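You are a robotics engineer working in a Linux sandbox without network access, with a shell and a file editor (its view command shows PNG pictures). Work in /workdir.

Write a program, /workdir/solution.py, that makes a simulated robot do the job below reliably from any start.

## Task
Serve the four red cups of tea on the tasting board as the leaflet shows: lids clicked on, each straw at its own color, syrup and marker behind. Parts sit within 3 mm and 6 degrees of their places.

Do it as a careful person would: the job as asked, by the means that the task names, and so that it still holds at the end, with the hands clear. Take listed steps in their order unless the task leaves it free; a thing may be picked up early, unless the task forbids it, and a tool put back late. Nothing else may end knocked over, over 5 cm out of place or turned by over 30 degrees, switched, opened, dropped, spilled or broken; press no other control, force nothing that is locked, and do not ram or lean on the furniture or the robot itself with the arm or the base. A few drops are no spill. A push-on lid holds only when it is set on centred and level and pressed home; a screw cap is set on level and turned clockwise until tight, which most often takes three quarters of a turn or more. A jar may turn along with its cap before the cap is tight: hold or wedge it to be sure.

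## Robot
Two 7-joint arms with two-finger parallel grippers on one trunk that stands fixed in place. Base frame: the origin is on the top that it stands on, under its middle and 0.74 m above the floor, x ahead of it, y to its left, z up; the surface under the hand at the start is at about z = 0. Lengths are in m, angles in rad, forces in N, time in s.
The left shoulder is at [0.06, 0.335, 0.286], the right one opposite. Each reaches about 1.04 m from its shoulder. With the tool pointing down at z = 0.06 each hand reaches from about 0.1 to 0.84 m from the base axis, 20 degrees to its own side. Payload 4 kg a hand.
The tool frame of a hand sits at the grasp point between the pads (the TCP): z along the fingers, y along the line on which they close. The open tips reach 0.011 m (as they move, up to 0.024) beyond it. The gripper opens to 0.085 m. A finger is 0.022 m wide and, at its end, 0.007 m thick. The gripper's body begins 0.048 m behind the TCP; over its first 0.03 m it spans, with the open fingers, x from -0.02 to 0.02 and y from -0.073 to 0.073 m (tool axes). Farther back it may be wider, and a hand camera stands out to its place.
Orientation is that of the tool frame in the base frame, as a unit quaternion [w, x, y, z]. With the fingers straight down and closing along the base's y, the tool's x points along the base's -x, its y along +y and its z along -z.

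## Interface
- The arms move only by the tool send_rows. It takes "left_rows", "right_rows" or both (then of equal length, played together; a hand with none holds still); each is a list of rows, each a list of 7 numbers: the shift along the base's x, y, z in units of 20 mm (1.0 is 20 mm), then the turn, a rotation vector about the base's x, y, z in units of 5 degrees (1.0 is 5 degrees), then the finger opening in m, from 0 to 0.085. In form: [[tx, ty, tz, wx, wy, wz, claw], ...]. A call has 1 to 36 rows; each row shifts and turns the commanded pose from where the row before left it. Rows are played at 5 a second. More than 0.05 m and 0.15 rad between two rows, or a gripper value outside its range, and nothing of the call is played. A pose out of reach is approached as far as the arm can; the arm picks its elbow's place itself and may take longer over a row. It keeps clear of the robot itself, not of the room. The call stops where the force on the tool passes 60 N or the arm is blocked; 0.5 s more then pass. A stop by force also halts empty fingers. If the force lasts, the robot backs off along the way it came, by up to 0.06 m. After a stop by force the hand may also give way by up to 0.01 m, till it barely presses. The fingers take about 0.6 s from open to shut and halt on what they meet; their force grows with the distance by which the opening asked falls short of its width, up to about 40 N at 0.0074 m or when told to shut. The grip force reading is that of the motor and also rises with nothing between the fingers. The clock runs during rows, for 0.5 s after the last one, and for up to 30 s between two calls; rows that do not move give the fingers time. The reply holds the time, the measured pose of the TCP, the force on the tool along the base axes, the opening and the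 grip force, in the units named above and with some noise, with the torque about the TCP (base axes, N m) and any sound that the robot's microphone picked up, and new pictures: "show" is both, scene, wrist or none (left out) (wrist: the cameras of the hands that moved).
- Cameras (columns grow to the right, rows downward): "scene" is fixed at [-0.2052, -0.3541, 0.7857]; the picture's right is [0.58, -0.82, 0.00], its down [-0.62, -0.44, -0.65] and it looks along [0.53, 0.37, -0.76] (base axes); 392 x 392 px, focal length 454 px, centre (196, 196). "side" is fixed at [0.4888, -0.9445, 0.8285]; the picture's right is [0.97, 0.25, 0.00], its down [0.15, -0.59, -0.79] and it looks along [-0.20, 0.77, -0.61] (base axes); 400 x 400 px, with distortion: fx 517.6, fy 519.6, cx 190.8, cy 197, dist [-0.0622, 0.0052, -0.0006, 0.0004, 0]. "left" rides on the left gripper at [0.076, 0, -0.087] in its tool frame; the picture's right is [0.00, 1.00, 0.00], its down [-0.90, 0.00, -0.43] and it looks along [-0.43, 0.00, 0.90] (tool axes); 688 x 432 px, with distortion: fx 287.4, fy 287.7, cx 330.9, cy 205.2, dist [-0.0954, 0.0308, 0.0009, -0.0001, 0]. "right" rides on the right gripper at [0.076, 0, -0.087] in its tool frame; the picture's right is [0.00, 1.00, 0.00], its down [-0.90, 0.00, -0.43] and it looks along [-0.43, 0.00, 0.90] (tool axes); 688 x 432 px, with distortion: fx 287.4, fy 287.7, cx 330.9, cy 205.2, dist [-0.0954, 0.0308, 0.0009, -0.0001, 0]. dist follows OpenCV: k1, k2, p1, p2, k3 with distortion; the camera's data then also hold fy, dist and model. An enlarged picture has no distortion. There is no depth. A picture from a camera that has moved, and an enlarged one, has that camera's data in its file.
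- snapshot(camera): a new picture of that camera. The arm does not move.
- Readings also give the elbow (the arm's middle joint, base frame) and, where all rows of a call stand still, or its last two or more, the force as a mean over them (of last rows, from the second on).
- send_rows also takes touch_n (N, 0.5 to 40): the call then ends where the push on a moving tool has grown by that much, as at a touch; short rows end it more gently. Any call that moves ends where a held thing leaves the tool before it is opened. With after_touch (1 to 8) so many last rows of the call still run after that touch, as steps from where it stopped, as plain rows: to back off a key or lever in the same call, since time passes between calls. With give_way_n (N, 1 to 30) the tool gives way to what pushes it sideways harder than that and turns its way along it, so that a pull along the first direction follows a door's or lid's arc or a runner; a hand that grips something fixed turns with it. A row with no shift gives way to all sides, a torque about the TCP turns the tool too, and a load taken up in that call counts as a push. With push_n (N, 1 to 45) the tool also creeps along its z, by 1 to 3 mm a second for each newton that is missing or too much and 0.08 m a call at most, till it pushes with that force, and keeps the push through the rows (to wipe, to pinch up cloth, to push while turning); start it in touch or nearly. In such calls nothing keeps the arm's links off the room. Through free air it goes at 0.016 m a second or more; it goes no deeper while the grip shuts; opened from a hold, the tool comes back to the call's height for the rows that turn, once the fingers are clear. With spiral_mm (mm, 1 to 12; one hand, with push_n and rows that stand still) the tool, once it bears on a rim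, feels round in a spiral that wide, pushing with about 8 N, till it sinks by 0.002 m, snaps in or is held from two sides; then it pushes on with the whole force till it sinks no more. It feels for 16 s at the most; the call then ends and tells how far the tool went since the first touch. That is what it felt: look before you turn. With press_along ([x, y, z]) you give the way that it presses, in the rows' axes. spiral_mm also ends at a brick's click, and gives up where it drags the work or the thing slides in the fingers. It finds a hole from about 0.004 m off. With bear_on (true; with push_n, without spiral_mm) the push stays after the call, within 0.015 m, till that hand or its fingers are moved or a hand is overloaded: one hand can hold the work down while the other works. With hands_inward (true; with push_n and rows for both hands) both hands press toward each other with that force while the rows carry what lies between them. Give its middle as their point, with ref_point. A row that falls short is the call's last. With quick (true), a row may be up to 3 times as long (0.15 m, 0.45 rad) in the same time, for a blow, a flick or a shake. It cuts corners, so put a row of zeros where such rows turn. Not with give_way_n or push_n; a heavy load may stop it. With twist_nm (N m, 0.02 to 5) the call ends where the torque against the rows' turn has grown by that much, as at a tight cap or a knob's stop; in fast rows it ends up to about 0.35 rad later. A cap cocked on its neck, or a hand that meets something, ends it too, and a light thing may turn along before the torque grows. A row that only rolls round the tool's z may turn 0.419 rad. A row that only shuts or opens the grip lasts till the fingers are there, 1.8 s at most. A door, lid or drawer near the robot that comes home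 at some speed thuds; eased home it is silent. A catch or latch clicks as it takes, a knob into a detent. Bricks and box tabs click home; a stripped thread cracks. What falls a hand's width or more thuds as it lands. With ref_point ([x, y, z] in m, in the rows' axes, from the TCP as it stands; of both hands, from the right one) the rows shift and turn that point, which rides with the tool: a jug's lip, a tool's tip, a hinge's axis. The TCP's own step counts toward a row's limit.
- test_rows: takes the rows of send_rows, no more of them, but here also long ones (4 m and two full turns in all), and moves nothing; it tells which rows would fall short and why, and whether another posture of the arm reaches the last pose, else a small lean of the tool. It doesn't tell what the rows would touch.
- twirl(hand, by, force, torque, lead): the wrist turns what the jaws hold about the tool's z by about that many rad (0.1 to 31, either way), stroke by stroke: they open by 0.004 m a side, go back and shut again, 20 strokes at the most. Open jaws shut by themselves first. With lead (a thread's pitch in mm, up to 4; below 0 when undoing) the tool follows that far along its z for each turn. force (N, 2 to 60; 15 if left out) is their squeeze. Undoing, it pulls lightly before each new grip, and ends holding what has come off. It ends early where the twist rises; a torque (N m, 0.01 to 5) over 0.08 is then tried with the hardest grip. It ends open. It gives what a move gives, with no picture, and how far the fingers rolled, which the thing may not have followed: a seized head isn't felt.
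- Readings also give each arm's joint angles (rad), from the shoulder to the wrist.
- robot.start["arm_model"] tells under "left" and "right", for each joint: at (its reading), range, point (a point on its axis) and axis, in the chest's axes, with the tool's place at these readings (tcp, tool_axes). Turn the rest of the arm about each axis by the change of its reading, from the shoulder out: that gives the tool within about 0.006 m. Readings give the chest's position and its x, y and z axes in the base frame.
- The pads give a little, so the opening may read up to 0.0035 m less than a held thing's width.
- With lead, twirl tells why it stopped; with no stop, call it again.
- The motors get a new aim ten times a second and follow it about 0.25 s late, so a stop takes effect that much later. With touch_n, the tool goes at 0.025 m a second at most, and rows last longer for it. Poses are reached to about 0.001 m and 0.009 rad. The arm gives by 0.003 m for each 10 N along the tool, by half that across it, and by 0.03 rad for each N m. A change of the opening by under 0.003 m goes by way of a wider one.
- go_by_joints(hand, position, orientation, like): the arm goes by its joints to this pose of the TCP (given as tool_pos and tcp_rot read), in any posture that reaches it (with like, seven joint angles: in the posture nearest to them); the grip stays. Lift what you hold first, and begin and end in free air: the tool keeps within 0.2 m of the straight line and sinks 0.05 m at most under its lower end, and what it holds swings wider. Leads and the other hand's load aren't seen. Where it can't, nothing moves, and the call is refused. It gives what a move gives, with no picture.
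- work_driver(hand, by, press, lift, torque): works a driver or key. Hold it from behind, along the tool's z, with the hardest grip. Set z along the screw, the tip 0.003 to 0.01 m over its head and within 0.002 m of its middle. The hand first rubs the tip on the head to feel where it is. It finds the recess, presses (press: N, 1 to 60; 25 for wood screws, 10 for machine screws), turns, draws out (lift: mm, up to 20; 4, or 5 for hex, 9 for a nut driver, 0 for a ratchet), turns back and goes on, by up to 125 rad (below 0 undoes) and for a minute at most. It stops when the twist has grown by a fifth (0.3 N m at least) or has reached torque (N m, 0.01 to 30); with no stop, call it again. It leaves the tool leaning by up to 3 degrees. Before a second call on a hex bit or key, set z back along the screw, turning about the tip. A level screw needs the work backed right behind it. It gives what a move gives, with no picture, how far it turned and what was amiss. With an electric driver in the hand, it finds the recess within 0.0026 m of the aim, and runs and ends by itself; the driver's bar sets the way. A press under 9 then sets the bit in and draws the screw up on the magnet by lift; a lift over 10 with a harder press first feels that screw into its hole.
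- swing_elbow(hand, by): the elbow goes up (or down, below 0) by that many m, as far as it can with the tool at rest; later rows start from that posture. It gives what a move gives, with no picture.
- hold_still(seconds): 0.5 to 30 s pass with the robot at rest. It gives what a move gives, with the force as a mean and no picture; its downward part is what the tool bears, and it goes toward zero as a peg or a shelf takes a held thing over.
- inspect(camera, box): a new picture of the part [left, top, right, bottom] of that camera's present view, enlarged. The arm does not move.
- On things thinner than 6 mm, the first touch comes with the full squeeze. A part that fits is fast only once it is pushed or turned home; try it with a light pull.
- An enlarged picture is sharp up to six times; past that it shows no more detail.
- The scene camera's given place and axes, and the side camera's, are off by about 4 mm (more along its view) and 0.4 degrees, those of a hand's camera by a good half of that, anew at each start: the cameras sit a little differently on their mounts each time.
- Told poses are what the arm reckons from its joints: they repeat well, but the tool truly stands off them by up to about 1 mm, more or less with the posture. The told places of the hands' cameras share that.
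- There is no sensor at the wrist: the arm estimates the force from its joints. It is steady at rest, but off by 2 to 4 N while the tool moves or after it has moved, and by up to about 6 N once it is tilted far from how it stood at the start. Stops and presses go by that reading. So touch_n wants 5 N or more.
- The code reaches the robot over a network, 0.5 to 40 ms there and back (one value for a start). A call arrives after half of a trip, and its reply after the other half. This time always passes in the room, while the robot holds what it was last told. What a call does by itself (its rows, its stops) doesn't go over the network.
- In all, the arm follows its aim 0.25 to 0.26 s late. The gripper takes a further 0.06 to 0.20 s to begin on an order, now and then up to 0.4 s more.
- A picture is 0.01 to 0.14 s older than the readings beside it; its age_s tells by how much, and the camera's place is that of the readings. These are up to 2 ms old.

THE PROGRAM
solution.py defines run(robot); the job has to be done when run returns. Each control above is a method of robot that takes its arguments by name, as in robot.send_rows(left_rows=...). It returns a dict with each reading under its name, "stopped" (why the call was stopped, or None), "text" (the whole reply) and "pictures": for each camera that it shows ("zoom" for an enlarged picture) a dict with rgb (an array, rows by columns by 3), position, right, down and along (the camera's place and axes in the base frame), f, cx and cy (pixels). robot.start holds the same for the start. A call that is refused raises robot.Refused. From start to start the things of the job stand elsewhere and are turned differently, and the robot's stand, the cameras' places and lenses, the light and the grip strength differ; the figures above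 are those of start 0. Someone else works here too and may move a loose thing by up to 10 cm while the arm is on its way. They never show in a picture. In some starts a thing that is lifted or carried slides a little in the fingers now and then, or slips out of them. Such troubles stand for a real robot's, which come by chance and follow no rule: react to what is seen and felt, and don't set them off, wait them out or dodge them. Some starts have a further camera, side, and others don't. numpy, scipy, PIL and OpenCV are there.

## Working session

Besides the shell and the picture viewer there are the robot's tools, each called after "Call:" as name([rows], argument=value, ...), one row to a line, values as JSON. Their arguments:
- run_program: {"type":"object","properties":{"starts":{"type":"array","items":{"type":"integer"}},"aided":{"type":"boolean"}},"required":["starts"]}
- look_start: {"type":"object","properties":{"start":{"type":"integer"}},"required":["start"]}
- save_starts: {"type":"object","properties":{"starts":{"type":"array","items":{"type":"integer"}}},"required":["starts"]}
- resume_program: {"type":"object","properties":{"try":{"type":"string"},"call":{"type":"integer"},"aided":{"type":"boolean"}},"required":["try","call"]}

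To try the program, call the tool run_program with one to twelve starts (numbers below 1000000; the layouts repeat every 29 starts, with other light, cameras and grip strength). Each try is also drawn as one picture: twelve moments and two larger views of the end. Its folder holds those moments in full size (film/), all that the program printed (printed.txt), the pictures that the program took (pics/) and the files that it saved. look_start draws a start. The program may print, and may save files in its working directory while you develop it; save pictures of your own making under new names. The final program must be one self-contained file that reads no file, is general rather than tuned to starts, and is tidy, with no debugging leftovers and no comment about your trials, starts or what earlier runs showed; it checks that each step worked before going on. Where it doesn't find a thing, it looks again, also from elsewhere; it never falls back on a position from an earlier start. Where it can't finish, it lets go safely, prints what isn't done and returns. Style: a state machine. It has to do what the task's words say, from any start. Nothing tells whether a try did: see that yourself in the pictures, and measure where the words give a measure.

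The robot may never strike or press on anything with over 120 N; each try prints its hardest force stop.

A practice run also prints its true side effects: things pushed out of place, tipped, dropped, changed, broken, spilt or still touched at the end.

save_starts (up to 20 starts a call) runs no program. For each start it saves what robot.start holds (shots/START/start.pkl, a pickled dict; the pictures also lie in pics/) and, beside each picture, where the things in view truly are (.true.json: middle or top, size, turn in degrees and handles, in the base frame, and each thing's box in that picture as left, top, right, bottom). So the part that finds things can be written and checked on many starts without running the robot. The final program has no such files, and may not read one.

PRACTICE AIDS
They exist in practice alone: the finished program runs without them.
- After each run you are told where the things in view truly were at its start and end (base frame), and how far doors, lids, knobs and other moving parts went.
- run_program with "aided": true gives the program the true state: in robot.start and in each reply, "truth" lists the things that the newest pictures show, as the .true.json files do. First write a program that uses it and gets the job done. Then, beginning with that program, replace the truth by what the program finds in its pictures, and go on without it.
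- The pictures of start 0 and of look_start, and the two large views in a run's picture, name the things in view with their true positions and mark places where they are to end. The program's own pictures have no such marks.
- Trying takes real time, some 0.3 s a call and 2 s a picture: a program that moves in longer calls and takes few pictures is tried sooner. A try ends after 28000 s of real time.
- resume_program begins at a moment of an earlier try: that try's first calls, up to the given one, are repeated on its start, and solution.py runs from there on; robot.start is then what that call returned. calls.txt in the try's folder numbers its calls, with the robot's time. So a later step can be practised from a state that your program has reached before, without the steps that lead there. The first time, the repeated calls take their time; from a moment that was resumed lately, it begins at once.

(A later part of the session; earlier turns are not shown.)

```bash
cd /workdir && cat src/a_geometry.py src/c_outlines.py
```

```text
"""Serve a round of tea: cups, lids, straws, syrup and marker go onto the tasting board.

The hand cameras survey the table and are calibrated on the board's rings.  Each part is then
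fetched and fitted by the state machine at the end of this file, which looks before every
grasp and insertion and checks the result afterwards.  Lengths are in m, angles in rad.
"""
import collections
import enum
import functools
import itertools
import math
from dataclasses import dataclass, field, replace
from typing import Callable, NamedTuple

import cv2
import numpy as np
from scipy import ndimage, spatial
from scipy.spatial.transform import Rotation

# ---------------------------------------------------------------------------------------------
# Poses and the shape of the robot
# ---------------------------------------------------------------------------------------------

UP = np.array([0.0, 0.0, 1.0])
FINGERS_DOWN = np.diag([-1.0, 1.0, -1.0])
UPPER_ARM, FOREARM, WRIST_TO_TCP = 0.4208, 0.3143, 0.3095
LINK_RADIUS = 0.05
ARM_STIFFNESS = 3300
FULLY_OPEN = 0.085
PAD_HALF_WIDTH = 0.011
CAMERA_AT = np.array([0.076, 0.0, -0.087])


def unit(vector):
    return vector / np.linalg.norm(vector, axis=-1, keepdims=True)


def level(angle):
    """The horizontal unit vector at this bearing."""
    return np.array([math.cos(angle), math.sin(angle), 0.0])


def bearing(vector):
    return math.atan2(vector[1], vector[0])


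def apart(a, b):
    """Horizontal distance of two points."""
    return math.hypot(a[0] - b[0], a[1] - b[1])


def at_height(point, z):
    return np.array([point[0], point[1], z])


def turned(rotation_vector):
    return Rotation.from_rotvec(rotation_vector).as_matrix()


def turn_between(axes_from, axes_to):
    return Rotation.from_matrix(axes_to @ axes_from.T).as_rotvec()


class Frame(NamedTuple):
    """Any pose of the TCP."""
    pos: np.ndarray
    axes: np.ndarray


@dataclass(frozen=True, eq=False)
class Pose:
    """A TCP pose that closes level.  The camera looks toward yaw; pitch leans the wrist there."""
    pos: np.ndarray
    yaw: float
    pitch: float

    def axes(self):
        cy, sy = math.cos(self.yaw), math.sin(self.yaw)
        cp, sp = math.cos(self.pitch), math.sin(self.pitch)
        return np.array([[cy * cp, -sy, cy * sp],
                         [sy * cp, cy, sy * sp],
                         [-sp, 0.0, cp]]) @ FINGERS_DOWN

    @classmethod
    def nearest(cls, pos, axes):
        yaw = bearing(axes[:, 1]) - math.pi / 2
        return cls(pos, yaw, math.atan2(-axes[:, 2] @ level(yaw), -axes[2, 2]))

    def moved(self, shift):
        return replace(self, pos=self.pos + shift)

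    def lifted_to(self, z):
        return replace(self, pos=at_height(self.pos, max(z, self.pos[2])))

    def carry(self, points):
        """Tool coordinates to base coordinates."""
        return self.pos + points @ self.axes.T


def tip_reach(opening):
    """How far the fingertips stand beyond the TCP; they swing on a 57 mm link."""
    return 0.05715 * math.sqrt(1 - (opening / 0.1143 - 0.0924) ** 2) - 0.0326


def fingertips(opening):
    """The front corners of the pads, in tool coordinates."""
    return np.array([(x, y, tip_reach(opening)) for x in (-PAD_HALF_WIDTH, PAD_HALF_WIDTH)
                     for y in (-opening / 2, opening / 2)])


def finger_boxes(opening):
    """Corner pairs, in tool coordinates, of boxes round the fingers and their links."""
    tip, half = tip_reach(opening), opening / 2
    boxes = []
    for width, thickness, back, front in ((PAD_HALF_WIDTH, 0.0075, 0.007, 0.0),
                                          (PAD_HALF_WIDTH, 0.014, 0.040, 0.007),
                                          (0.019, 0.014, 0.062, 0.039),
                                          (0.017, 0.034, 0.062, 0.043)):
        boxes.append(((-width, half, tip - back), (width, half + thickness, tip - front)))
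        boxes.append(((-width, -half - thickness, tip - back), (width, -half, tip - front)))
    knuckle = 0.066 + 0.1 * opening
    boxes.append(((-0.02, -knuckle, -0.1), (0.02, knuckle, min(tip - 0.062, -0.046))))
    return np.array(boxes)


@functools.lru_cache(maxsize=None)
def hand_points(opening):
    """Points on the outside of the whole hand, with its cameras, in tool coordinates."""
    body = np.array([((-0.034, -0.034, -0.26), (0.034, 0.034, -0.1)),
                     ((-0.058, -0.018, -0.124), (-0.03, 0.018, -0.084)),
                     ((0.06, -0.018, -0.118), (0.1, 0.018, -0.084)),
                     ((0.034, -0.046, -0.176), (0.082, 0.046, -0.135))])
    points = []
    for low, high in np.concatenate([finger_boxes(opening), body]):
        spacing = 0.007 if high[2] > -0.09 else 0.014
        ticks = [np.linspace(a, b, math.ceil((b - a) / spacing) + 1) for a, b in zip(low, high)]
        grid = np.stack(np.meshgrid(*ticks), -1).reshape(-1, 3)
        points.append(grid[(np.isclose(grid, low) | np.isclose(grid, high)).any(1)])
    return np.concatenate(points)


@dataclass(frozen=True)
class Grip:
    """A way to pinch a part."""
    opening: float          # to go round it
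    width: float            # as read when it is held
    squeeze: float          # as asked for to hold it
    pitches: tuple          # of the hand
    heights: tuple          # where along its axis the fingertips may go
    depths: tuple = (0.0,)  # and how far beyond that point

    @property
    def tight(self):
        return replace(self, opening=(self.opening + self.width) / 2)

    def points(self):
        """The open hand, and where its fingertips will be when they have closed."""
        return np.concatenate([hand_points(self.opening), fingertips(self.width)])


class Rod(NamedTuple):
    """A part of the robot, as a line grown by a radius."""
    start: np.ndarray
    end: np.ndarray
    radius: float

    def distance(self, points):
        offsets, span = points - self.start, self.end - self.start
        along = np.clip(offsets @ span / (span @ span), 0, 1)
        return np.linalg.norm(offsets - along[..., None] * span, axis=-1) - self.radius

    def hides(self, points, eye):
        return (self.distance(np.linspace(points, eye, 16)) < 0).any(0)


TRUNK = (Rod(np.zeros(3), np.array([0.0, 0.0, 0.07]), 0.053),
         Rod(np.array([-0.08, 0.0, 0.11]), np.array([0.062, 0.0, 0.11]), 0.033),
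         Rod(np.array([-0.01, 0.0, 0.12]), np.array([-0.18, 0.0, 0.85]), 0.025))


@dataclass
class Block:
    """An obstacle that stands on the table: a rectangle in plan, grown by a radius."""
    centre: np.ndarray
    top: float
    radius: float = 0.0
    half_size: tuple = (0.0, 0.0)
    yaw: float = 0.0

    def distance(self, points):
        c, s = math.cos(self.yaw), math.sin(self.yaw)
        dx, dy = points[:, 0] - self.centre[0], points[:, 1] - self.centre[1]
        beside = np.hypot(np.maximum(np.abs(c * dx + s * dy) - self.half_size[0], 0),
                          np.maximum(np.abs(c * dy - s * dx) - self.half_size[1], 0))
        return np.hypot(np.maximum(beside - self.radius, 0),
                        np.maximum(points[:, 2] - self.top, 0))

    def contains(self, point):
        return self.distance(point[None])[0] == 0

    def hides(self, points, eye):
        """Which of the points lie behind the block or down in one of its holes."""
        share = (self.top - 0.002 - points[:, 2:]) / (eye[2] - points[:, 2:])
        within = [self.distance(points + part * share * (eye - points)) == 0
                  for part in (0.0, 0.5, 1.0)]
        return (share[:, 0] > 0) & np.any(within, axis=0)

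    def could_touch(self, point, reach):
        return apart(point, self.centre) < reach + self.radius + math.hypot(*self.half_size)


TABLE = Block(np.zeros(3), 0.0, 2.0)


# ---------------------------------------------------------------------------------------------
# Shapes, and fitting their outlines to pictures
# ---------------------------------------------------------------------------------------------

ANY, BRIGHTER, DARKER, BLUER = (0, 0, 0), (1, 1, 1), (-1, -1, -1), (-1, 1, 1)

# The arc of a circle that counts for an eye above it, and for one below it.
ON_TOP, UNDERNEATH = ("all", "none"), ("none", "all")
TOP_RIM, BOTTOM_RIM = ("all", "near"), ("near", "all")
TOP_END, BOTTOM_END = ("far", "near"), ("near", "far")
BAND = ("near", "near")


class Circle(NamedTuple):
    """An edge round a shape's axis; inside is how its inside differs from its outside."""
    radius: float
    height: float
    arcs: tuple = ON_TOP
    inside: tuple = ANY
    centre: tuple = (0.0, 0.0)
    oval: float = 0.0


class Wall(NamedTuple):
    """A stretch of an upright cylinder or cone, seen by its two sides."""
    radius: float
    bottom: float
    top: float
    flare: float = 0.0


@dataclass(frozen=True, eq=False)
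class Shape:
    """Edges that show in pictures, and the solid as (height, radius) pairs from the foot up."""
    circles: tuple
    walls: tuple = ()
    solid: tuple = ((0.0, 0.0), (0.0001, 0.0))
    hollow_up_to: float = 0.0

    @property
    def height(self):
        return self.solid[-1][0]

    @property
    def radius(self):
        return max(radius for _, radius in self.solid)

    def radius_at(self, heights):
        return np.interp(heights, *zip(*self.solid), left=0, right=0)


@dataclass(frozen=True, eq=False)
class Body:
    """A shape in the base frame; it stands on its foot, along the last of its axes."""
    shape: Shape
    foot: np.ndarray
    axes: np.ndarray = field(default_factory=lambda: np.eye(3))

    @property
    def lean(self):
        return math.acos(np.clip(self.axes[2, 2], -1, 1))

    @property
    def middle(self):
        return self.at(self.shape.height / 2)

    def at(self, height):
        return self.foot + height * self.axes[:, 2]

    def carry(self, points):
        return self.foot + points @ self.axes.T

    def moved(self, twist, pivot):
        """Turned about the pivot by twist[3:], then shifted by twist[:3]."""
        turn = turned(twist[3:])
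        return Body(self.shape, pivot + turn @ (self.foot - pivot) + twist[:3], turn @ self.axes)

    def flipped(self):
        return Body(self.shape, self.at(self.shape.height), self.axes * (1, -1, -1))

    def carried(self, pos, axes):
        """A body given in tool coordinates, for the tool at this pose."""
        return Body(self.shape, pos + axes @ self.foot, axes @ self.axes)

    def relative_to(self, pos, axes):
        return self.carried(-pos @ axes, axes.T)

    def wall(self, heights, eye):
        """Points at these heights on the side that faces the eye."""
        facing = level(bearing((eye - self.foot) @ self.axes))
        radii = self.shape.radius_at(heights)
        return self.carry(np.outer(radii, facing) + np.outer(heights, UP))

    def surface(self):
        """Points on the solid."""
        heights = np.linspace(0, self.shape.height, math.ceil(self.shape.height / 0.012) + 1)
        radii = self.shape.radius_at(heights)
        spokes = np.array([level(angle) for angle in np.arange(12) * math.tau / 12])
        return self.carry((radii[:, None, None] * spokes + heights[:, None, None] * UP)
                          .reshape(-1, 3))

    def contains(self, point):
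        x, y, z = (point - self.foot) @ self.axes
        return math.hypot(x, y) < self.shape.radius_at(z)

    def hides(self, points, eye):
        """Which of the points the solid hides from the eye."""
        points, eye = (points - self.foot) @ self.axes, (eye - self.foot) @ self.axes
        heights = np.linspace(self.shape.hollow_up_to, self.shape.height, 32)
        radii = self.shape.radius_at(heights)
        share = (heights - points[:, 2:]) / (eye[2] - points[:, 2:])
        crossing = points[:, None, :2] + share[..., None] * (eye - points)[:, None, :2]
        return ((share > 0) & (np.abs(heights - points[:, 2:]) > 0.003)
                & (np.linalg.norm(crossing, axis=2) < radii)).any(1)

    def outline(self, eye):
        """Edge points facing the eye, in own axes: rows of point, tangent, outward, inside."""
        eye = (eye - self.foot) @ self.axes
        rows = []
        for radius, height, arcs, inside, centre, oval in self.shape.circles:
            angles = np.linspace(0, math.tau, int(16 + 1600 * radius), endpoint=False)
            outward = np.stack([np.cos(angles), np.sin(angles), 0 * angles], 1)
            points = radius * outward * (1 + oval, 1 - oval, 1) + (*centre, height)
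            facing = np.sum(outward * unit(eye - points), 1)
            edge = np.stack(np.broadcast_arrays(points, np.cross(UP, outward), outward, inside), 1)
            counts = {"all": slice(None), "none": slice(0),
                      "near": facing > 0.03, "far": facing < 0}
            rows.append(edge[counts[arcs[int(eye[2] < height)]]])
        for radius, bottom, top, flare in self.shape.walls:
            grazing = (radius + flare * eye[2]) / math.hypot(*eye[:2])
            heights = np.arange(bottom + 0.001, top, 0.0025)[:, None]
            for side in (-1, 1) if grazing < 0.7 else ():
                outward = level(bearing(eye) + side * math.acos(grazing))
                slope = UP + flare * outward
                rows.append(np.stack(np.broadcast_arrays(radius * outward + heights * slope, slope,
                                                         outward, ANY), 1))
        return np.concatenate(rows)


class Edges:
    """The points of a body's outline that one view shows, and how the picture meets them."""

    def __init__(self, body, view, blockers=()):
        self.view, self.lens = view, view.lens
        outline = body.outline(self.lens.origin)
        shown = view.shows(body.carry(outline[:, 0]), [*blockers, body])
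        self.share_shown = shown.mean()
        self.local, tangents, outward, self.inside = outline[shown].transpose(1, 0, 2)
        self.points = body.carry(self.local)
        self.pixels = self.lens.project(self.points)
        along, across = (self.lens.project(body.carry(self.local + 1e-4 * step)) - self.pixels
                         for step in (tangents, outward))
        normals = unit(along[:, ::-1] * (1, -1))
        self.normals = normals * np.sign(np.sum(normals * across, 1))[:, None]
        self.scale = view.pixels_per_metre(body.middle)
        self.targets = self.weights = None

    def agreement(self, points, blur):
        """For each copy of the points, the sum of how well a picture edge runs through them."""
        return self.view.edges_at(self.lens.project(points), self.normals, self.inside,
                                  blur * self.scale).sum(-1)

    def evidence(self, body):
        """How many of the points lie on edges, and how many would if the body were there."""
        points = body.carry(self.local)[None]
        washed_out = sample(self.view.washed_out, self.lens.project(points))
        return self.agreement(points, 0.0002)[0], np.sum(1 - 0.75 * washed_out)

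    def snap(self, reach):
        """Find the picture's edge within reach of each point: sets targets and weights."""
        offsets = np.linspace(-1, 1, 33) * max(reach * self.scale, 2.5)
        step = max(0.00012 * self.scale, 0.7)
        image = self.view.smoothed(step)
        pixels = self.pixels[:, None] + offsets[:, None] * self.normals[:, None]
        change = (sample(image, pixels - step * self.normals[:, None])
                  - sample(image, pixels + step * self.normals[:, None]))
        strength = np.linalg.norm(change, axis=2)
        strength[np.sum(change * self.inside[:, None], 2) < 0] = 0
        best = np.argmax(strength * np.exp(-np.linspace(-1, 1, 33) ** 2), 1).clip(1, 31)
        rows = np.arange(len(best))
        for _ in range(8):
            best = (best + np.sign(strength[rows, best + 1] - strength[rows, best - 1]).astype(int)
                    * (np.maximum(strength[rows, best + 1], strength[rows, best - 1])
                       > strength[rows, best])).clip(1, 31)
        before, peak, after = (strength[rows, best + k] for k in (-1, 0, 1))
        fine = np.clip((after - before) / (2 * (2 * peak - before - after) + 1e-6), -1, 1)
        found = offsets[best] + fine * (offsets[1] - offsets[0])
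        self.targets = self.pixels + found[:, None] * self.normals
        self.weights = ramp(peak, 5, 25) * (peak >= np.maximum(before, after))

    def misses(self, body, lens):
        """Distances of the outline from the snapped edges, in units of their uncertainty."""
        miss = np.sum((lens.project(body.carry(self.local)) - self.targets) * self.normals, 1)
        return self.weights * miss / (0.3 + 0.00008 * self.scale)


class Fit(NamedTuple):
    body: Body
    support: float


def solve(misses, parameters):
    """Robust Gauss-Newton steps for parameters that are scaled to a prior of one."""
    for _ in range(6):
        miss = misses(parameters)
        slopes = np.stack([(misses(parameters + step) - miss) / 0.001
                           for step in 0.001 * np.eye(len(parameters))], 1)
        weights = 0.25 / (1 + (miss / max(2 * np.median(np.abs(miss)), 0.8)) ** 2)
        parameters = parameters - np.linalg.solve(
            slopes.T @ (weights[:, None] * slopes) + np.eye(len(parameters)),
            slopes.T @ (weights * miss) + parameters)
    return parameters


def fit(body, views, freedom, pivot=None, blockers=()):
    """Fit a body to the views.

    Each row of freedom is a twist by which the body may be off, as one standard deviation.
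    The longer ones are searched on a grid first.  The support is the share of the shown outline
    that lies on edges of the pictures.
    """
    pivot = body.foot if pivot is None else pivot

    def edges_of(guess):
        edges = [Edges(guess, view, blockers) for view in views]
        return [e for e in edges if e.share_shown > 0.2]

    edges = edges_of(body)
    if not edges:
        return Fit(body, 0.0)
    lever = np.linalg.norm(edges[0].points - pivot, axis=1).mean()
    spans = 2.5 * np.linalg.norm(freedom * np.repeat([1, lever], 3), axis=1)
    searched = spans[spans > 0.003]
    spacing = max(0.001, (np.prod(2 * searched) / 1500) ** (1 / max(len(searched), 1)))
    grid = np.array(list(itertools.product(*(
        np.linspace(-2.5, 2.5, 2 * round(span / spacing) + 1) if span > 0.003 else [0.0]
        for span in spans))))
    twists = grid @ freedom
    turns = turned(twists[:, 3:])
    scores = sum(e.agreement(pivot + twists[:, None, :3]
                             + np.einsum("kij,nj->kni", turns, e.points - pivot), 0.5 * spacing)
                 for e in edges) / sum(len(e.points) for e in edges)
    parameters = grid[np.argmax(scores - 0.003 * np.sum(grid ** 2, 1))]

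    for reach in (1.6 * spacing, 0.001, 0.0006):
        edges = edges_of(body.moved(parameters @ freedom, pivot))
        if not edges:
            return Fit(body, 0.0)
        for e in edges:
            e.snap(reach)
        parameters = solve(lambda p: np.concatenate(
            [e.misses(body.moved(p @ freedom, pivot), e.lens) for e in edges]), parameters)
    body = body.moved(parameters @ freedom, pivot)
    found, expected = np.sum([e.evidence(body) for e in edges], 0)
    return Fit(body, found / expected)


def freedoms(shift, turn=(0, 0, 0), axes=np.eye(3)):
    """Rows of twists for standard deviations along and about the given axes."""
    rows = np.diag([*shift, *turn]) @ np.kron(np.eye(2), axes.T)
    return rows[rows.any(1)]
```

```bash
cd /workdir && cat src/b_pictures.py src/d_kinds.py; cat t32.py off.py; cat src/z_debug.py
```

```text
# ---------------------------------------------------------------------------------------------
# Pictures
# ---------------------------------------------------------------------------------------------

PICTURE_SIZE = np.array([688, 432])
HUES = {"blue": (200, 268), "pink": (290, 362), "green": (75, 135), "yellow": (42, 66)}


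@dataclass(frozen=True, eq=False)
class Lens:
    """A camera in the base frame; the columns of axes are its right, down and along."""
    origin: np.ndarray
    axes: np.ndarray
    focal: np.ndarray
    centre: np.ndarray
    distortion: np.ndarray

    @classmethod
    def of(cls, picture):
        axes = np.transpose([picture["right"], picture["down"], picture["along"]])
        return cls(np.array(picture["position"]), Rotation.from_matrix(axes).as_matrix(),
                   np.array([picture["f"], picture.get("fy", picture["f"])]),
                   np.array([picture["cx"], picture["cy"]]) - 0.5,
                   np.array(picture.get("dist", np.zeros(5)), float))

    def corrected(self, fix):
        """Shifted by fix[:3] and turned by fix[3:], both in its own axes."""
        return replace(self, origin=self.origin + self.axes @ fix[:3],
                       axes=self.axes @ turned(fix[3:]))

    def carried(self, pos, axes):
        """A lens given in tool coordinates, for the tool at this pose."""
        return replace(self, origin=pos + axes @ self.origin, axes=axes @ self.axes)

    def project(self, points):
        seen = (points - self.origin) @ self.axes
        depth = np.maximum(seen[..., 2], 0.001)
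        x, y = seen[..., 0] / depth, seen[..., 1] / depth
        k1, k2, p1, p2, k3 = self.distortion
        r2 = np.minimum(x * x + y * y, 2.6)
        gain = 1 + r2 * (k1 + r2 * (k2 + r2 * k3)) + 2 * (p1 * y + p2 * x).clip(-0.01, 0.01)
        return np.stack([x * gain + p2 * r2, y * gain + p1 * r2], -1) * self.focal + self.centre

    def rays(self, pixels):
        flat = cv2.undistortPoints((pixels - self.centre).reshape(-1, 1, 2) / self.focal,
                                   np.eye(3), self.distortion)[:, 0]
        return np.c_[flat, np.ones(len(flat))] @ self.axes.T

    def box_round(self, points):
        """The part of the picture, in its proportions, that shows these points."""
        pixels = self.project(points)
        low, high = pixels.min(0), pixels.max(0)
        half = PICTURE_SIZE / 2 * np.clip(((high - low) / PICTURE_SIZE).max(), 1 / 6, 1)
        middle = np.clip((low + high) / 2, half, PICTURE_SIZE - half)
        return [round(value) for value in (*(middle - half), *(middle + half))]


def sample(image, pixels):
    """Bilinear samples at an array of pixels with two leading axes; zero off the picture."""
    return cv2.remap(image, pixels.astype(np.float32), None, cv2.INTER_LINEAR)


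def ramp(value, low, high):
    return np.clip((value - low) / (high - low), 0, 1)


class View:
    """A picture from a hand camera, with the state of the hand that took it."""

    def __init__(self, picture, arm):
        self.arm, self.told_lens = arm, Lens.of(picture)
        self.tool_pos, self.tool_axes, self.opening = arm.pos, arm.axes, arm.width
        self.rgb = picture["rgb"].astype(np.float32)

    @property
    def lens(self):
        return self.told_lens.corrected(self.arm.camera_fix)

    def clear(self):
        """1 where the picture shows the room, 0 on the fingers and along its border."""
        rows, columns = self.rgb.shape[:2]
        grid = np.stack(np.meshgrid(np.arange(1.5, columns, 4), np.arange(1.5, rows, 4)), -1)
        rays = self.lens.rays(grid) @ self.tool_axes
        eye = (self.lens.origin - self.tool_pos) @ self.tool_axes
        crossings = (finger_boxes(self.opening) - eye) / rays[:, None, None, :]
        hit = (crossings.min(2).max(-1) < crossings.max(2).min(-1)).any(1)
        mask = cv2.resize((~hit).reshape(grid.shape[:2]).astype(np.uint8), (columns, rows))
        return cv2.erode(mask, np.ones((7, 7)), borderValue=0).astype(np.float32)

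    def washed_out(self):
        """1 where the picture is so bright all round that no edge could show."""
        return cv2.erode(ramp(self.smoothed(1.0).min(2), 244, 251), np.ones((3, 3)))

    def clipped(self):
        """1 where a channel is at its limit, so that colours look paler than they are."""
        return ramp(self.rgb.max(2), 240, 252)

    def hsv(self):
        """Hue in degrees, saturation and value, with the camera's colour cast taken out."""
        gains = self.arm.colour_gains
        balanced = np.minimum(self.smoothed(0.6) * gains / 255, gains.min())
        return cv2.cvtColor(balanced.astype(np.float32), cv2.COLOR_RGB2HSV)

    def grey_gains(self):
        """Channel gains that make the table and the paper in this picture neutral."""
        bright, dim = self.rgb.max(2), self.rgb.min(2)
        grey = np.median(self.rgb[(dim > 0.72 * bright) & (dim > 80) & (bright < 245)], axis=0)
        return grey.mean() / grey

    def tint(self, low, high, saturation):
        """How well each pixel has a hue in this range and this saturation or more; 0 to 1."""
        off = np.abs((self.hsv[..., 0] - (low + high) / 2 + 180) % 360 - 180) - (high - low) / 2
        return (ramp(off, 6, 0) * ramp(self.hsv[..., 1], saturation / 2, saturation)
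                * ramp(self.hsv[..., 2], 0.06, 0.12))

    def colours(self):
        """The tints of the four colours that rings and straws come in, as four channels."""
        tints = {name: self.tint(low, high, 0.26) for name, (low, high) in HUES.items()}
        tints["pink"] *= ramp(self.hsv[..., 1], 0.72, 0.58)
        return np.dstack(list(tints.values()))

    def mean_at(self, image, points, blockers=()):
        """The mean of a map of the picture at those of the points that show."""
        shown = self.shows(points, blockers)
        return shown @ sample(image, self.lens.project(points)[None])[0] / max(shown.sum(), 1)

    def smoothed(self, sigma):
        return cv2.GaussianBlur(self.rgb, (0, 0), sigma)

    def edges_at(self, pixels, normals, inside, blur):
        """How well edges cross the normals at the pixels, with the right side inside; -1 to 1."""
        sigma = max(blur, 0.8)
        image = self.smoothed(sigma)
        across, along = (sample(image, pixels - sigma * step) - sample(image, pixels + sigma * step)
                         for step in (normals, normals[..., ::-1] * (1, -1)))
        across2, along2 = np.sum(across ** 2, -1), np.sum(along ** 2, -1)
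        score = (across2 - along2) / (across2 + along2 + 14 ** 2)
        return np.where(np.sum(across * inside, -1) < 0, 0, score) * sample(self.clear, pixels)

    def pixels_per_metre(self, point):
        return self.lens.focal[0] / max((point - self.lens.origin) @ self.lens.axes[:, 2], 0.03)

    def shows(self, points, blockers=()):
        """Which of the points are in the picture, behind no finger and none of the blockers."""
        lens = self.lens
        shown = sample(self.clear, lens.project(points)[None])[0] > 0.99
        for body in blockers:
            shown &= ~body.hides(points, lens.origin)
        return shown

# ---------------------------------------------------------------------------------------------
# The things of the job
# ---------------------------------------------------------------------------------------------

BOARD_TOP = 0.032
RING_SPOTS = [(0.0, 0.075 * (1.5 - index)) for index in range(4)]
BIG_HOLE_SPOT, SMALL_HOLE_SPOT = (0.068, 0.075), (0.068, -0.075)

RING = Shape((Circle(0.027, 0.0, inside=BLUER), Circle(0.0212, 0.0, inside=(1, -1, -1))))
BIG_HOLE = Shape((Circle(0.015, 0.0, inside=DARKER),))
SMALL_HOLE = Shape((Circle(0.0045, 0.0, inside=DARKER),))
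BOARD = Shape((*(RING.circles[0]._replace(centre=spot) for spot in RING_SPOTS),
               BIG_HOLE.circles[0]._replace(centre=BIG_HOLE_SPOT),
               SMALL_HOLE.circles[0]._replace(centre=SMALL_HOLE_SPOT)))

CUP = Shape((Circle(0.0245, 0.0455, ON_TOP, BRIGHTER), Circle(0.0215, 0.0462, ON_TOP, DARKER)),
            solid=((0.0, 0.015), (0.043, 0.0222), (0.044, 0.0245), (0.047, 0.0245)))
PINCHED_CUP = Shape((*(rim._replace(oval=0.02) for rim in CUP.circles),
                     Circle(0.0155, 0.0005, BOTTOM_END)),
                    (Wall(0.0155, 0.001, 0.025, flare=0.15),), CUP.solid)
LID = Shape((Circle(0.0266, 0.0, BOTTOM_RIM), Circle(0.0266, 0.009, TOP_RIM), Circle(0.023, 0.009),
             Circle(0.0053, 0.013, ON_TOP, DARKER), Circle(0.0255, 0.0075, ("none", "far")),
             Circle(0.0033, 0.0075, UNDERNEATH, DARKER)),
            solid=((0.0, 0.0266), (0.008, 0.0266), (0.0085, 0.0067), (0.013, 0.0067)),
            hollow_up_to=0.006)
STRAW = Shape((Circle(0.00295, 0.0005, BOTTOM_END), Circle(0.003, 0.0948, TOP_END)),
              (Wall(0.00295, 0.001, 0.095),), ((0.0, 0.003), (0.095, 0.003)))
BOTTLE = Shape((Circle(0.014, 0.002, BOTTOM_END), Circle(0.014, 0.0224, BAND),
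                Circle(0.014, 0.0463, BAND), Circle(0.009, 0.0611, BAND),
                Circle(0.0089, 0.0753, TOP_END, DARKER)),
               (Wall(0.014, 0.002, 0.053), Wall(0.0089, 0.063, 0.075)),
               ((0.0, 0.014), (0.053, 0.014), (0.0615, 0.009), (0.076, 0.009)))
MARKER = Shape((Circle(0.004, 0.002, BOTTOM_END), Circle(0.0109, 0.079, BOTTOM_END),
                Circle(0.0107, 0.0981, TOP_END)),
               (Wall(0.004, 0.003, 0.075), Wall(0.0109, 0.079, 0.098)),
               ((0.0, 0.004), (0.075, 0.004), (0.079, 0.011), (0.1, 0.011)))

from scn import *
import time
D=Dump('052_start99')
for n in (131,132,133,134,136):
    v=D.view(n); f=[f for f in D.fits if n in f[2]][0]; held=Body(MARKER,f[6],f[7]); pivot=held.at(0.084)
    t=time.time(); r=fit(held,[v],freedoms((0.002,0.0004,0.002),(0.04,0.08,0),v.tool_axes),pivot)
    print(n,round(f[5],2),round(r.support,2),mm(r.body.foot-held.foot),np.degrees(r.body.axes[:2,2]).round(1),round(time.time()-t,2))
sc,pl=scene_of('052_start99'); K={k.name:k for k in LEAFLET_ORDER}
for c in D.d['finds']:
    if c['kind']!='lid': continue
    sc.parts=[Part(K[k],Body(K[k].shape,f,a),l) for k,l,f,a in c['parts']]
    r=list(sc.sightings(Part(LIDS,None),[D.view(n) for n in c['views']],c['centre'],c['reach'],[Body(LID,*h) for h in c['hints']]))
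    print(c['views'],c['reach'],[(round(float(s.support),2),mm(s.body.middle).round().tolist(),round(math.degrees(s.body.lean))) for s in r[:2]])
D=Dump('052_start103'); v=D.view(80); f=[f for f in D.fits if 80 in f[2]][0]
sc,pl=scene_of('052_start103'); p=Part(STRAWS,Body(STRAW,f[6],f[7])); r=sc.sight(p,[v],0.0025); print(r.support,mm(r.body.foot-f[6]))
import pickle, numpy as np, cv2, types
import sol
from sol import *
from sheet import sheet
def fake(fix=None,gains=None):
    return types.SimpleNamespace(camera_fix=np.zeros(6) if fix is None else fix, colour_gains=np.ones(3) if gains is None else gains)
def mkview(pic,arm,pos,axes,width):
    arm.pos,arm.axes,arm.width=np.array(pos),axes,width
    return View(pic,arm)
def old(run,name,arm,side='left'):
    d=pickle.load(open(f'runs/{run}/{name}.pkl','rb')); r=d[2]; w,x,y,z=r[side+'_tcp_rot']
    return mkview(d[0],arm,r[side+'_tool_pos'],Rotation.from_quat([x,y,z,w]).as_matrix(),r[side+'_width']),d[1]
def draw(view,bodies,blockers=(),up=1,crop=None,mask=True):
    im=view.rgb.copy()
    if mask: im[...,1]=np.where(view.clear>0,im[...,1],im[...,1]*0.7+50)
    im=cv2.resize(im.astype(np.uint8),None,fx=up,fy=up,interpolation=cv2.INTER_CUBIC)
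    allp=[]
    for b in bodies:
        e=Edges(b,view,blockers)
        for p in e.pixels: cv2.circle(im,tuple(np.round(((p+0.5)*up-0.5)*16).astype(int).tolist()),14,(255,0,255),-1,cv2.LINE_AA,4)
        allp.append(view.lens.project(b.at(b.shape.height/2)))
    if crop:
        c=(np.mean(allp,0)*up).astype(int); im=cv2.getRectSubPix(im,(crop,crop),(float(c[0]),float(c[1])))
    return im
def mm(v): return np.round(np.asarray(v)*1000,2)
SH={'cup':CUP,'pcup':PINCHED_CUP,'lid':LID,'straw':STRAW,'bottle':BOTTLE,'marker':MARKER,'board':BOARD,'ring':RING,'big':BIG_HOLE,'small':SMALL_HOLE}
class Dump:
    def __init__(s,run):
        s.d=pickle.load(open(f'runs/{run}/dump.pkl','rb')); s.arms={k:fake(s.d['fix'][k],s.d['gains'][k]) for k in s.d['fix']}
        s.fits=s.d['fits']
    def view(s,n):
        x=s.d['views'][n]; p=dict(x['pic'],rgb=cv2.imdecode(x['png'],1))
        v=mkview(p,s.arms[x['side']],x['pos'],x['axes'],x['width']); v.truth=x['truth']; v.state=x['state']; v.n=n; v.side=x['side']; return v
    def bodies(s,n): return [Body(SH[f[1]],f[3],f[4]) for f in s.fits if n in f[2]]


# ---- debug ----
import pickle, time, traceback
_log = open('log.txt', 'w'); _G = {'truth': {}, 'n': 0, 'clock': 0, 'job': None, 'views': [], 'state': ''}
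def L(*a): _print(f"{_G['clock']:6.1f}", *a, file=_log, flush=True)
def _mm(v): return np.round(np.asarray(v, float) * 1000, 1).tolist()
_print = print
def print(*a): _print(*a); L('!!', *a)
class _Robot:
    def __init__(s, r): s.r = r; s.start = r.start; s.Refused = r.Refused; s.note(r.start)
    def note(s, rep):
        _G['clock'] = rep.get('clock', _G['clock'])
        if rep.get('truth'): _G['truth'] = rep['truth']
    def __getattr__(s, name):
        def call(**k):
            _G['n'] += 1
            if _G['n'] > 1600: raise RuntimeError('call cap')
            try: rep = getattr(s.r, name)(**k)
            except s.Refused as e: L(f"   #{_G['n']} REFUSED", name, str(e)[:200]); raise
            s.note(rep)
            if name == 'test_rows':
                if 'fall short' in rep['text'] and _G.get('lt') != _G['clock']: _G['lt'] = _G['clock']; L('   test:', rep['text'][:200].replace('\n', ' | '))
                return rep
            extra = [l for l in rep['text'].split('\n') if not l.startswith(('clock', 'left', 'right', 'chest'))]
            if name == 'send_rows':
                sd = 'left' if 'left_rows' in k else 'right'; rows = k[sd + '_rows']
                L(f"   #{_G['n']} {sd[0]} {len(rows)}r", _mm(rep[sd + '_tool_pos']), 'F', rep[sd + '_contact_force'], 'w', rep[sd + '_width'], rep[sd + '_grip_force'], 'el', round(rep[sd + '_elbow'][2], 2), np.round(rep[sd + '_joint angles'], 2).tolist() if len(rows) > 9 else '', {x: k[x] for x in k if 'rows' not in x} or '', ' | '.join(extra).replace('the force on the tool changed by as much as was asked', 'TOUCH').replace("; the commanded pose now lies on the row's line as far along as the tool got", '')[:200])
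            elif name in ('swing_elbow', 'go_by_joints'):
                sd = k['hand']; L(f"   #{_G['n']} {name}", k.get('by', ''), _mm(rep[sd + '_tool_pos']), 'el', rep[sd + '_elbow'], np.round(rep[sd + '_joint angles'], 2).tolist(), ' | '.join(extra)[:200])
            return rep
        return call
def _near(body):
    name = {CUP: 'sample cup', PINCHED_CUP: 'sample cup', LID: 'cup lid', STRAW: 'straw', BOTTLE: 'bottle', MARKER: 'marker', BOARD: 'board'}.get(body.shape)
    c = body.at(body.shape.height / 2)
    ts = [t for t in _G['truth'] or [] if name and name in t['name']]
    if not ts: return ''
    t = min(ts, key=lambda t: np.linalg.norm(t['centre'] - c))
    return f"true {_mm(t['centre'])} tilt {t['tilt']} err {_mm(c - t['centre'])}"
_names = {CUP: 'cup', PINCHED_CUP: 'pcup', LID: 'lid', STRAW: 'straw', BOTTLE: 'bottle', MARKER: 'marker', BOARD: 'board', RING: 'ring', BIG_HOLE: 'big', SMALL_HOLE: 'small'}
_fit = fit
def fit(body, views, freedom, pivot=None, blockers=()):
    r = _fit(body, views, freedom, pivot, blockers)
    if _G['state'] not in ('survey',) and not _G.get('quiet'):
        L('   fit', _names[body.shape], [v.n for v in views], round(float(r.support), 2), _mm(r.body.foot), 'd', _mm(r.body.foot - body.foot), 'lean', np.round(np.degrees(r.body.axes[:2, 2]), 1).tolist(), _near(r.body))
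        _G['fits'].append((_G['state'], _names[body.shape], [v.n for v in views], r.body.foot, r.body.axes, r.support, body.foot, body.axes))
    return r
_G['fits'] = []
_sightings, _standing = Scene.sightings, Scene.standing
def _st(self, *a):
    _G['quiet'] = True; r = _standing(self, *a); _G['quiet'] = False
    return r
def _si(self, part, views, centre, reach, hints):
    _G['quiet'] = True; r = list(_sightings(self, part, views, centre, reach, hints)); _G['quiet'] = False
    _G.setdefault('finds', []).append(dict(kind=part.kind.name, label=part.label, views=[v.n for v in views], centre=centre, reach=reach, hints=[(h.foot, h.axes) for h in hints], truth=_G['truth'],
        board=(self.board.foot, self.board.axes), stands=[vars(b) for b in self.stands], parts=[(p.kind.name, p.label, p.body.foot, p.body.axes) for p in self.parts]))
    for s in r[:3 if reach > 0.1 else 1]:
        L('   sight', reach, part.kind.name, [v.n for v in views], round(float(s.support), 2), _mm(s.body.middle), 'lean', round(math.degrees(s.body.lean)), _near(s.body))
    if r: _G['fits'].append((_G['state'], _names[r[0].body.shape], [v.n for v in views], r[0].body.foot, r[0].body.axes, r[0].support, 0, 0))
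    return iter(r)
Scene.sightings, Scene.standing = _si, _st
_cc = Scene.check_colour
def _cl(self, straw, view):
    L('   colour', straw.label, {k: round(float(v), 2) for k, v in colours_at([view], np.linspace(straw.body.at(0.03), straw.body.at(0.09), 12)).items()})
    return _cc(self, straw, view)
Scene.check_colour = _cl
_vinit = View.__init__
def _vi(self, picture, arm):
    _vinit(self, picture, arm); self.n = len(_G['views'])
    p = {k: v for k, v in picture.items() if k != 'rgb'}
    _G['views'].append(dict(pic=p, png=cv2.imencode('.png', picture['rgb'])[1], side=arm.side, pos=arm.pos, axes=arm.axes, width=arm.width, truth=_G['truth'], state=_G['state'], call=_G['n']))
View.__init__ = _vi
def _wrap(name):
    f = getattr(Job, name)
    def g(self):
        _G['state'] = name; p = self.plan; _G[name] = _G.get(name, 0) + 1
        L(name.upper(), *([p.seat.name, p.arm.side, 'cost', round(p.cost, 1), 'yaw', round(p.yaw, 2), 'slant', round(slant(p.hold), 2), 'h', round(gripped_height(p.hold), 3), _mm(p.part.body.foot), 'lean', round(p.part.body.lean, 2)] if name == 'approach' else []))
        r = f(self)
        if name == 'survey':
            for a in self.arms: L('   fix', a.side, _mm(a.camera_fix), a.colour_gains.round(2))
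            for q in self.scene.parts: L('   part', q.kind.name, q.label, _mm(q.body.foot))
        return r
    setattr(Job, name, g)
_np = Planner.next_plan
def _npl(self, seats, parts, active):
    r = _np(self, seats, parts, active)
    for p in parts:
        if p.astray and (not r or not r.part.astray):
            L('   NOPLAN', p.kind.name, _mm(p.body.middle), 'lean', round(math.degrees(p.body.lean)))
            sc = self.scene; _G.setdefault('noplan', []).append(dict(part=sc.parts.index(p), seated=[sc.parts.index(s.part) if s.part else None for s in sc.seats], board=(sc.board.foot, sc.board.axes), parts=[(q.kind.name, q.label, q.body.foot, q.body.axes) for q in sc.parts], view=len(_G['views']) - 1))
    return r
Planner.next_plan = _npl
for _s in State:
    if _s is not State.DONE: _wrap(_s.name.lower())
def run(robot):
    robot = _Robot(robot); job = _G['job'] = Job(robot); t = time.process_time()
    try: job.run()
    except Exception: L(traceback.format_exc()); _print(traceback.format_exc()[-600:])
    _print(_verdict(robot, job))
    _print('calls', _G['n'], 'views', len(_G['views']), 'clock', _G['clock'], 'cpu', round(time.process_time() - t), 'setbacks', job.setbacks)
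    pickle.dump(dict(views=_G['views'], fits=_G['fits'], finds=_G.get('finds', []), noplan=_G.get('noplan', []), fix={a.side: a.camera_fix for a in job.arms}, gains={a.side: a.colour_gains for a in job.arms}), open('dump.pkl', 'wb'))

def _verdict(robot, job):
    return 'searches %d' % _G.get('search', 0)
```

```bash
cd /workdir && ls runs/053_start117 | head; grep -n -A22 "TAKE" runs/053_start117/log.txt | cut -c1-210 | head -90; grep -n "go_by_joints" runs/053_start117/calls.txt | tail -12 | cut -c1-260
```

```text
calls.txt
dump.pkl
film
film.png
log.txt
pics
printed.txt
solution.py
554: 624.0 TAKE
555- 625.3    #432 r 1r [339.8, -603.8, 359.8] F [0.9, -1.0, -0.5] w 0.0353 0.0 el 0.7   
556- 633.0    #433 go_by_joints  [360.4, -119.4, 496.6] el [0.047, -0.3481, 0.7059] [0.66, -0.06, 0.61, 1.56, -0.7, 1.59, -0.07] 
557- 636.0    #434 r 12r [359.8, -85.0, 458.7] F [0.6, -1.2, 2.5] w 0.0353 0.0 el 0.71 [0.7, -0.05, 0.55, 1.67, -0.71, 1.43, -0.07] {'touch_n': 6} 
558- 636.0    fit marker [99] 0.39 [359.9, 11.8, 340.6] d [-0.0, -6.5, -4.9] lean [0.0, -35.8] 
559- 637.2    #436 r 3r [360.4, -84.7, 461.2] F [1.7, -0.6, 0.8] w 0.0353 0.1 el 0.71   
560- 640.1    #437 r 12r [360.0, -53.0, 422.1] F [1.8, -0.5, 1.7] w 0.0353 0.1 el 0.71 [0.74, -0.01, 0.47, 1.72, -0.68, 1.3, -0.12] {'touch_n': 6} 
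561- 640.1    fit marker [100] 0.39 [359.9, 10.7, 340.2] d [0.0, -1.2, -0.4] lean [0.0, -35.1] 
562- 641.1    #439 r 2r [360.1, -52.8, 422.3] F [-0.4, -1.0, 1.7] w 0.0353 0.0 el 0.71   
563- 642.7    #440 r 1r [360.3, -52.6, 422.8] F [0.2, 1.2, 3.7] w 0.022 25.4 el 0.71   
564- 643.6    #441 l 1r [360.3, 0.4, 390.5] F [0.5, 0.1, 0.3] w 0.0144 0.1 el 0.71   
565- 645.6    #442 l 7r [359.8, 61.1, 455.7] F [0.2, 1.8, 1.0] w 0.0144 0.0 el 0.71   
566- 657.9    #443 go_by_joints  [342.4, 604.2, 359.9] el [0.1139, 0.3899, 0.699] [-0.78, 0.19, 0.0, 1.47, 0.0, 1.48, 2.36] 
567- 665.7    #444 go_by_joints  [359.3, -0.3, 389.2] el [0.1601, -0.244, 0.6851] [0.75, 0.32, -0.12, 1.21, 0.04, 1.61, 2.31] 
568- 665.7 CARRY
569- 668.7    #446 r 12r [300.1, -71.4, 161.5] F [0.4, -0.8, 0.4] w 0.0148 0.1 el 0.69 [0.76, 0.3, -0.08, 2.02, 0.04, 0.81, 2.28]  
570- 668.7 !! carry: the marker has left the fingers
571- 668.7 RECOVER
572- 669.6    #447 r 1r [300.1, -71.5, 161.7] F [0.6, -1.3, 0.6] w 0.035 0.1 el 0.69   heard: thud
573- 669.6 SEARCH
574- 670.7    #448 r 3r [300.5, -71.2, 181.7] F [2.5, -1.0, -1.3] w 0.035 0.1 el 0.69   
575- 672.7    #450 r 7r [227.0, -71.4, 194.6] F [1.5, -2.8, 0.9] w 0.0851 0.1 el 0.69   
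576- 675.3    #453 r 10r [326.2, -111.0, 194.4] F [-0.1, 0.1, 0.1] w 0.0851 0.0 el 0.69 [0.5, 0.25, 0.09, 2.02, -0.39, 0.96, 1.97]  
--
605: 746.2 TAKE
606- 747.7    #490 r 1r [340.1, -603.2, 359.6] F [0.8, -1.7, 0.3] w 0.0353 0.2 el 0.7   
607- 755.7    #491 go_by_joints  [360.2, -116.5, 510.7] el [0.0531, -0.343, 0.7062] [0.62, -0.04, 0.52, 1.45, -0.64, 1.64, -0.17] 
608- 758.5    #492 r 11r [359.8, -85.4, 472.5] F [1.2, -1.2, 0.0] w 0.0353 0.0 el 0.71 [0.66, -0.04, 0.46, 1.57, -0.63, 1.47, -0.18] {'touch_n': 6} 
609- 758.5    fit marker [111] 0.46 [360.0, 3.8, 345.2] d [0.0, -5.0, -4.4] lean [-0.0, -33.1] 
610- 759.5    #494 r 2r [359.9, -85.6, 471.2] F [0.1, -0.7, -0.2] w 0.0353 0.1 el 0.71   
611- 760.4    #495 r 2r [360.3, -85.2, 470.2] F [0.9, -2.0, 2.0] w 0.0353 0.0 el 0.71   
612- 763.1    #496 r 11r [360.0, -55.5, 430.4] F [0.2, -1.7, 4.1] w 0.0353 0.0 el 0.71 [0.7, -0.01, 0.39, 1.66, -0.59, 1.33, -0.22] {'touch_n': 6} 
613- 763.1    fit marker [112] 0.44 [360.1, 3.4, 345.9] d [0.0, -0.4, 0.7] lean [-0.0, -32.9] 
614- 764.2    #498 r 2r [360.7, -56.6, 431.6] F [-1.5, -2.0, 2.8] w 0.0353 0.1 el 0.71   
615- 765.1    #499 r 2r [359.9, -56.5, 430.5] F [-0.2, -0.8, 1.5] w 0.0353 0.0 el 0.71   
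616- 766.7    #500 r 1r [359.9, -56.6, 431.3] F [0.6, -1.7, 2.0] w 0.0217 25.8 el 0.71   
617- 768.1    #501 l 1r [359.8, -0.1, 389.9] F [0.6, -1.4, -0.8] w 0.0141 0.0 el 0.71   
618- 770.2    #502 l 8r [360.0, 55.4, 461.4] F [-0.6, 0.5, 0.0] w 0.0141 0.0 el 0.71   
619- 774.0    #503 go_by_joints  [342.6, 605.0, 359.6] el [0.1151, 0.389, 0.699] [-0.75, 0.19, 0.03, 1.47, -0.01, 1.48, 2.37] 
620- 782.0    #504 go_by_joints  [360.0, 0.4, 389.5] el [0.16, -0.24, 0.685] [0.78, 0.33, -0.08, 1.2, 0.02, 1.62, 2.33] 
621- 782.0 CARRY
622- 785.0    #506 r 12r [299.9, -71.8, 162.1] F [1.3, -1.4, -0.3] w 0.0213 24.6 el 0.69 [0.75, 0.3, -0.08, 2.03, 0.03, 0.81, 2.3]  
623- 785.0 AIM
624- 785.0    fit marker [113] 0.69 [300.6, -71.8, 57.9] d [0.4, -0.6, 0.2] lean [-0.2, -0.4] 
625- 785.0    fit marker [113] 0.72 [301.1, -71.7, 56.6] d [0.9, -0.5, -1.2] lean [0.2, -0.5] 
626- 785.0    fit marker [113] 0.73 [301.1, -71.7, 56.6] d [0.9, -0.5, -1.2] lean [0.2, -0.6] 
627- 785.0    fit small [114] 0.96 [245.2, -71.2, 32.1] d [0.1, 0.1, 0.1] lean [0.0, 0.0] 
161:161 218.1 s go_by_joints
416:416 595.1 s go_by_joints
431:431 624.0 s go_by_joints
433:433 633.0 s go_by_joints
443:443 657.9 s go_by_joints
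444:444 665.7 s go_by_joints
475:475 720.0 s go_by_joints
489:489 746.2 s go_by_joints
491:491 755.7 s go_by_joints
503:503 774.0 s go_by_joints
504:504 782.0 s go_by_joints
533:533 818.6 s go_by_joints
```

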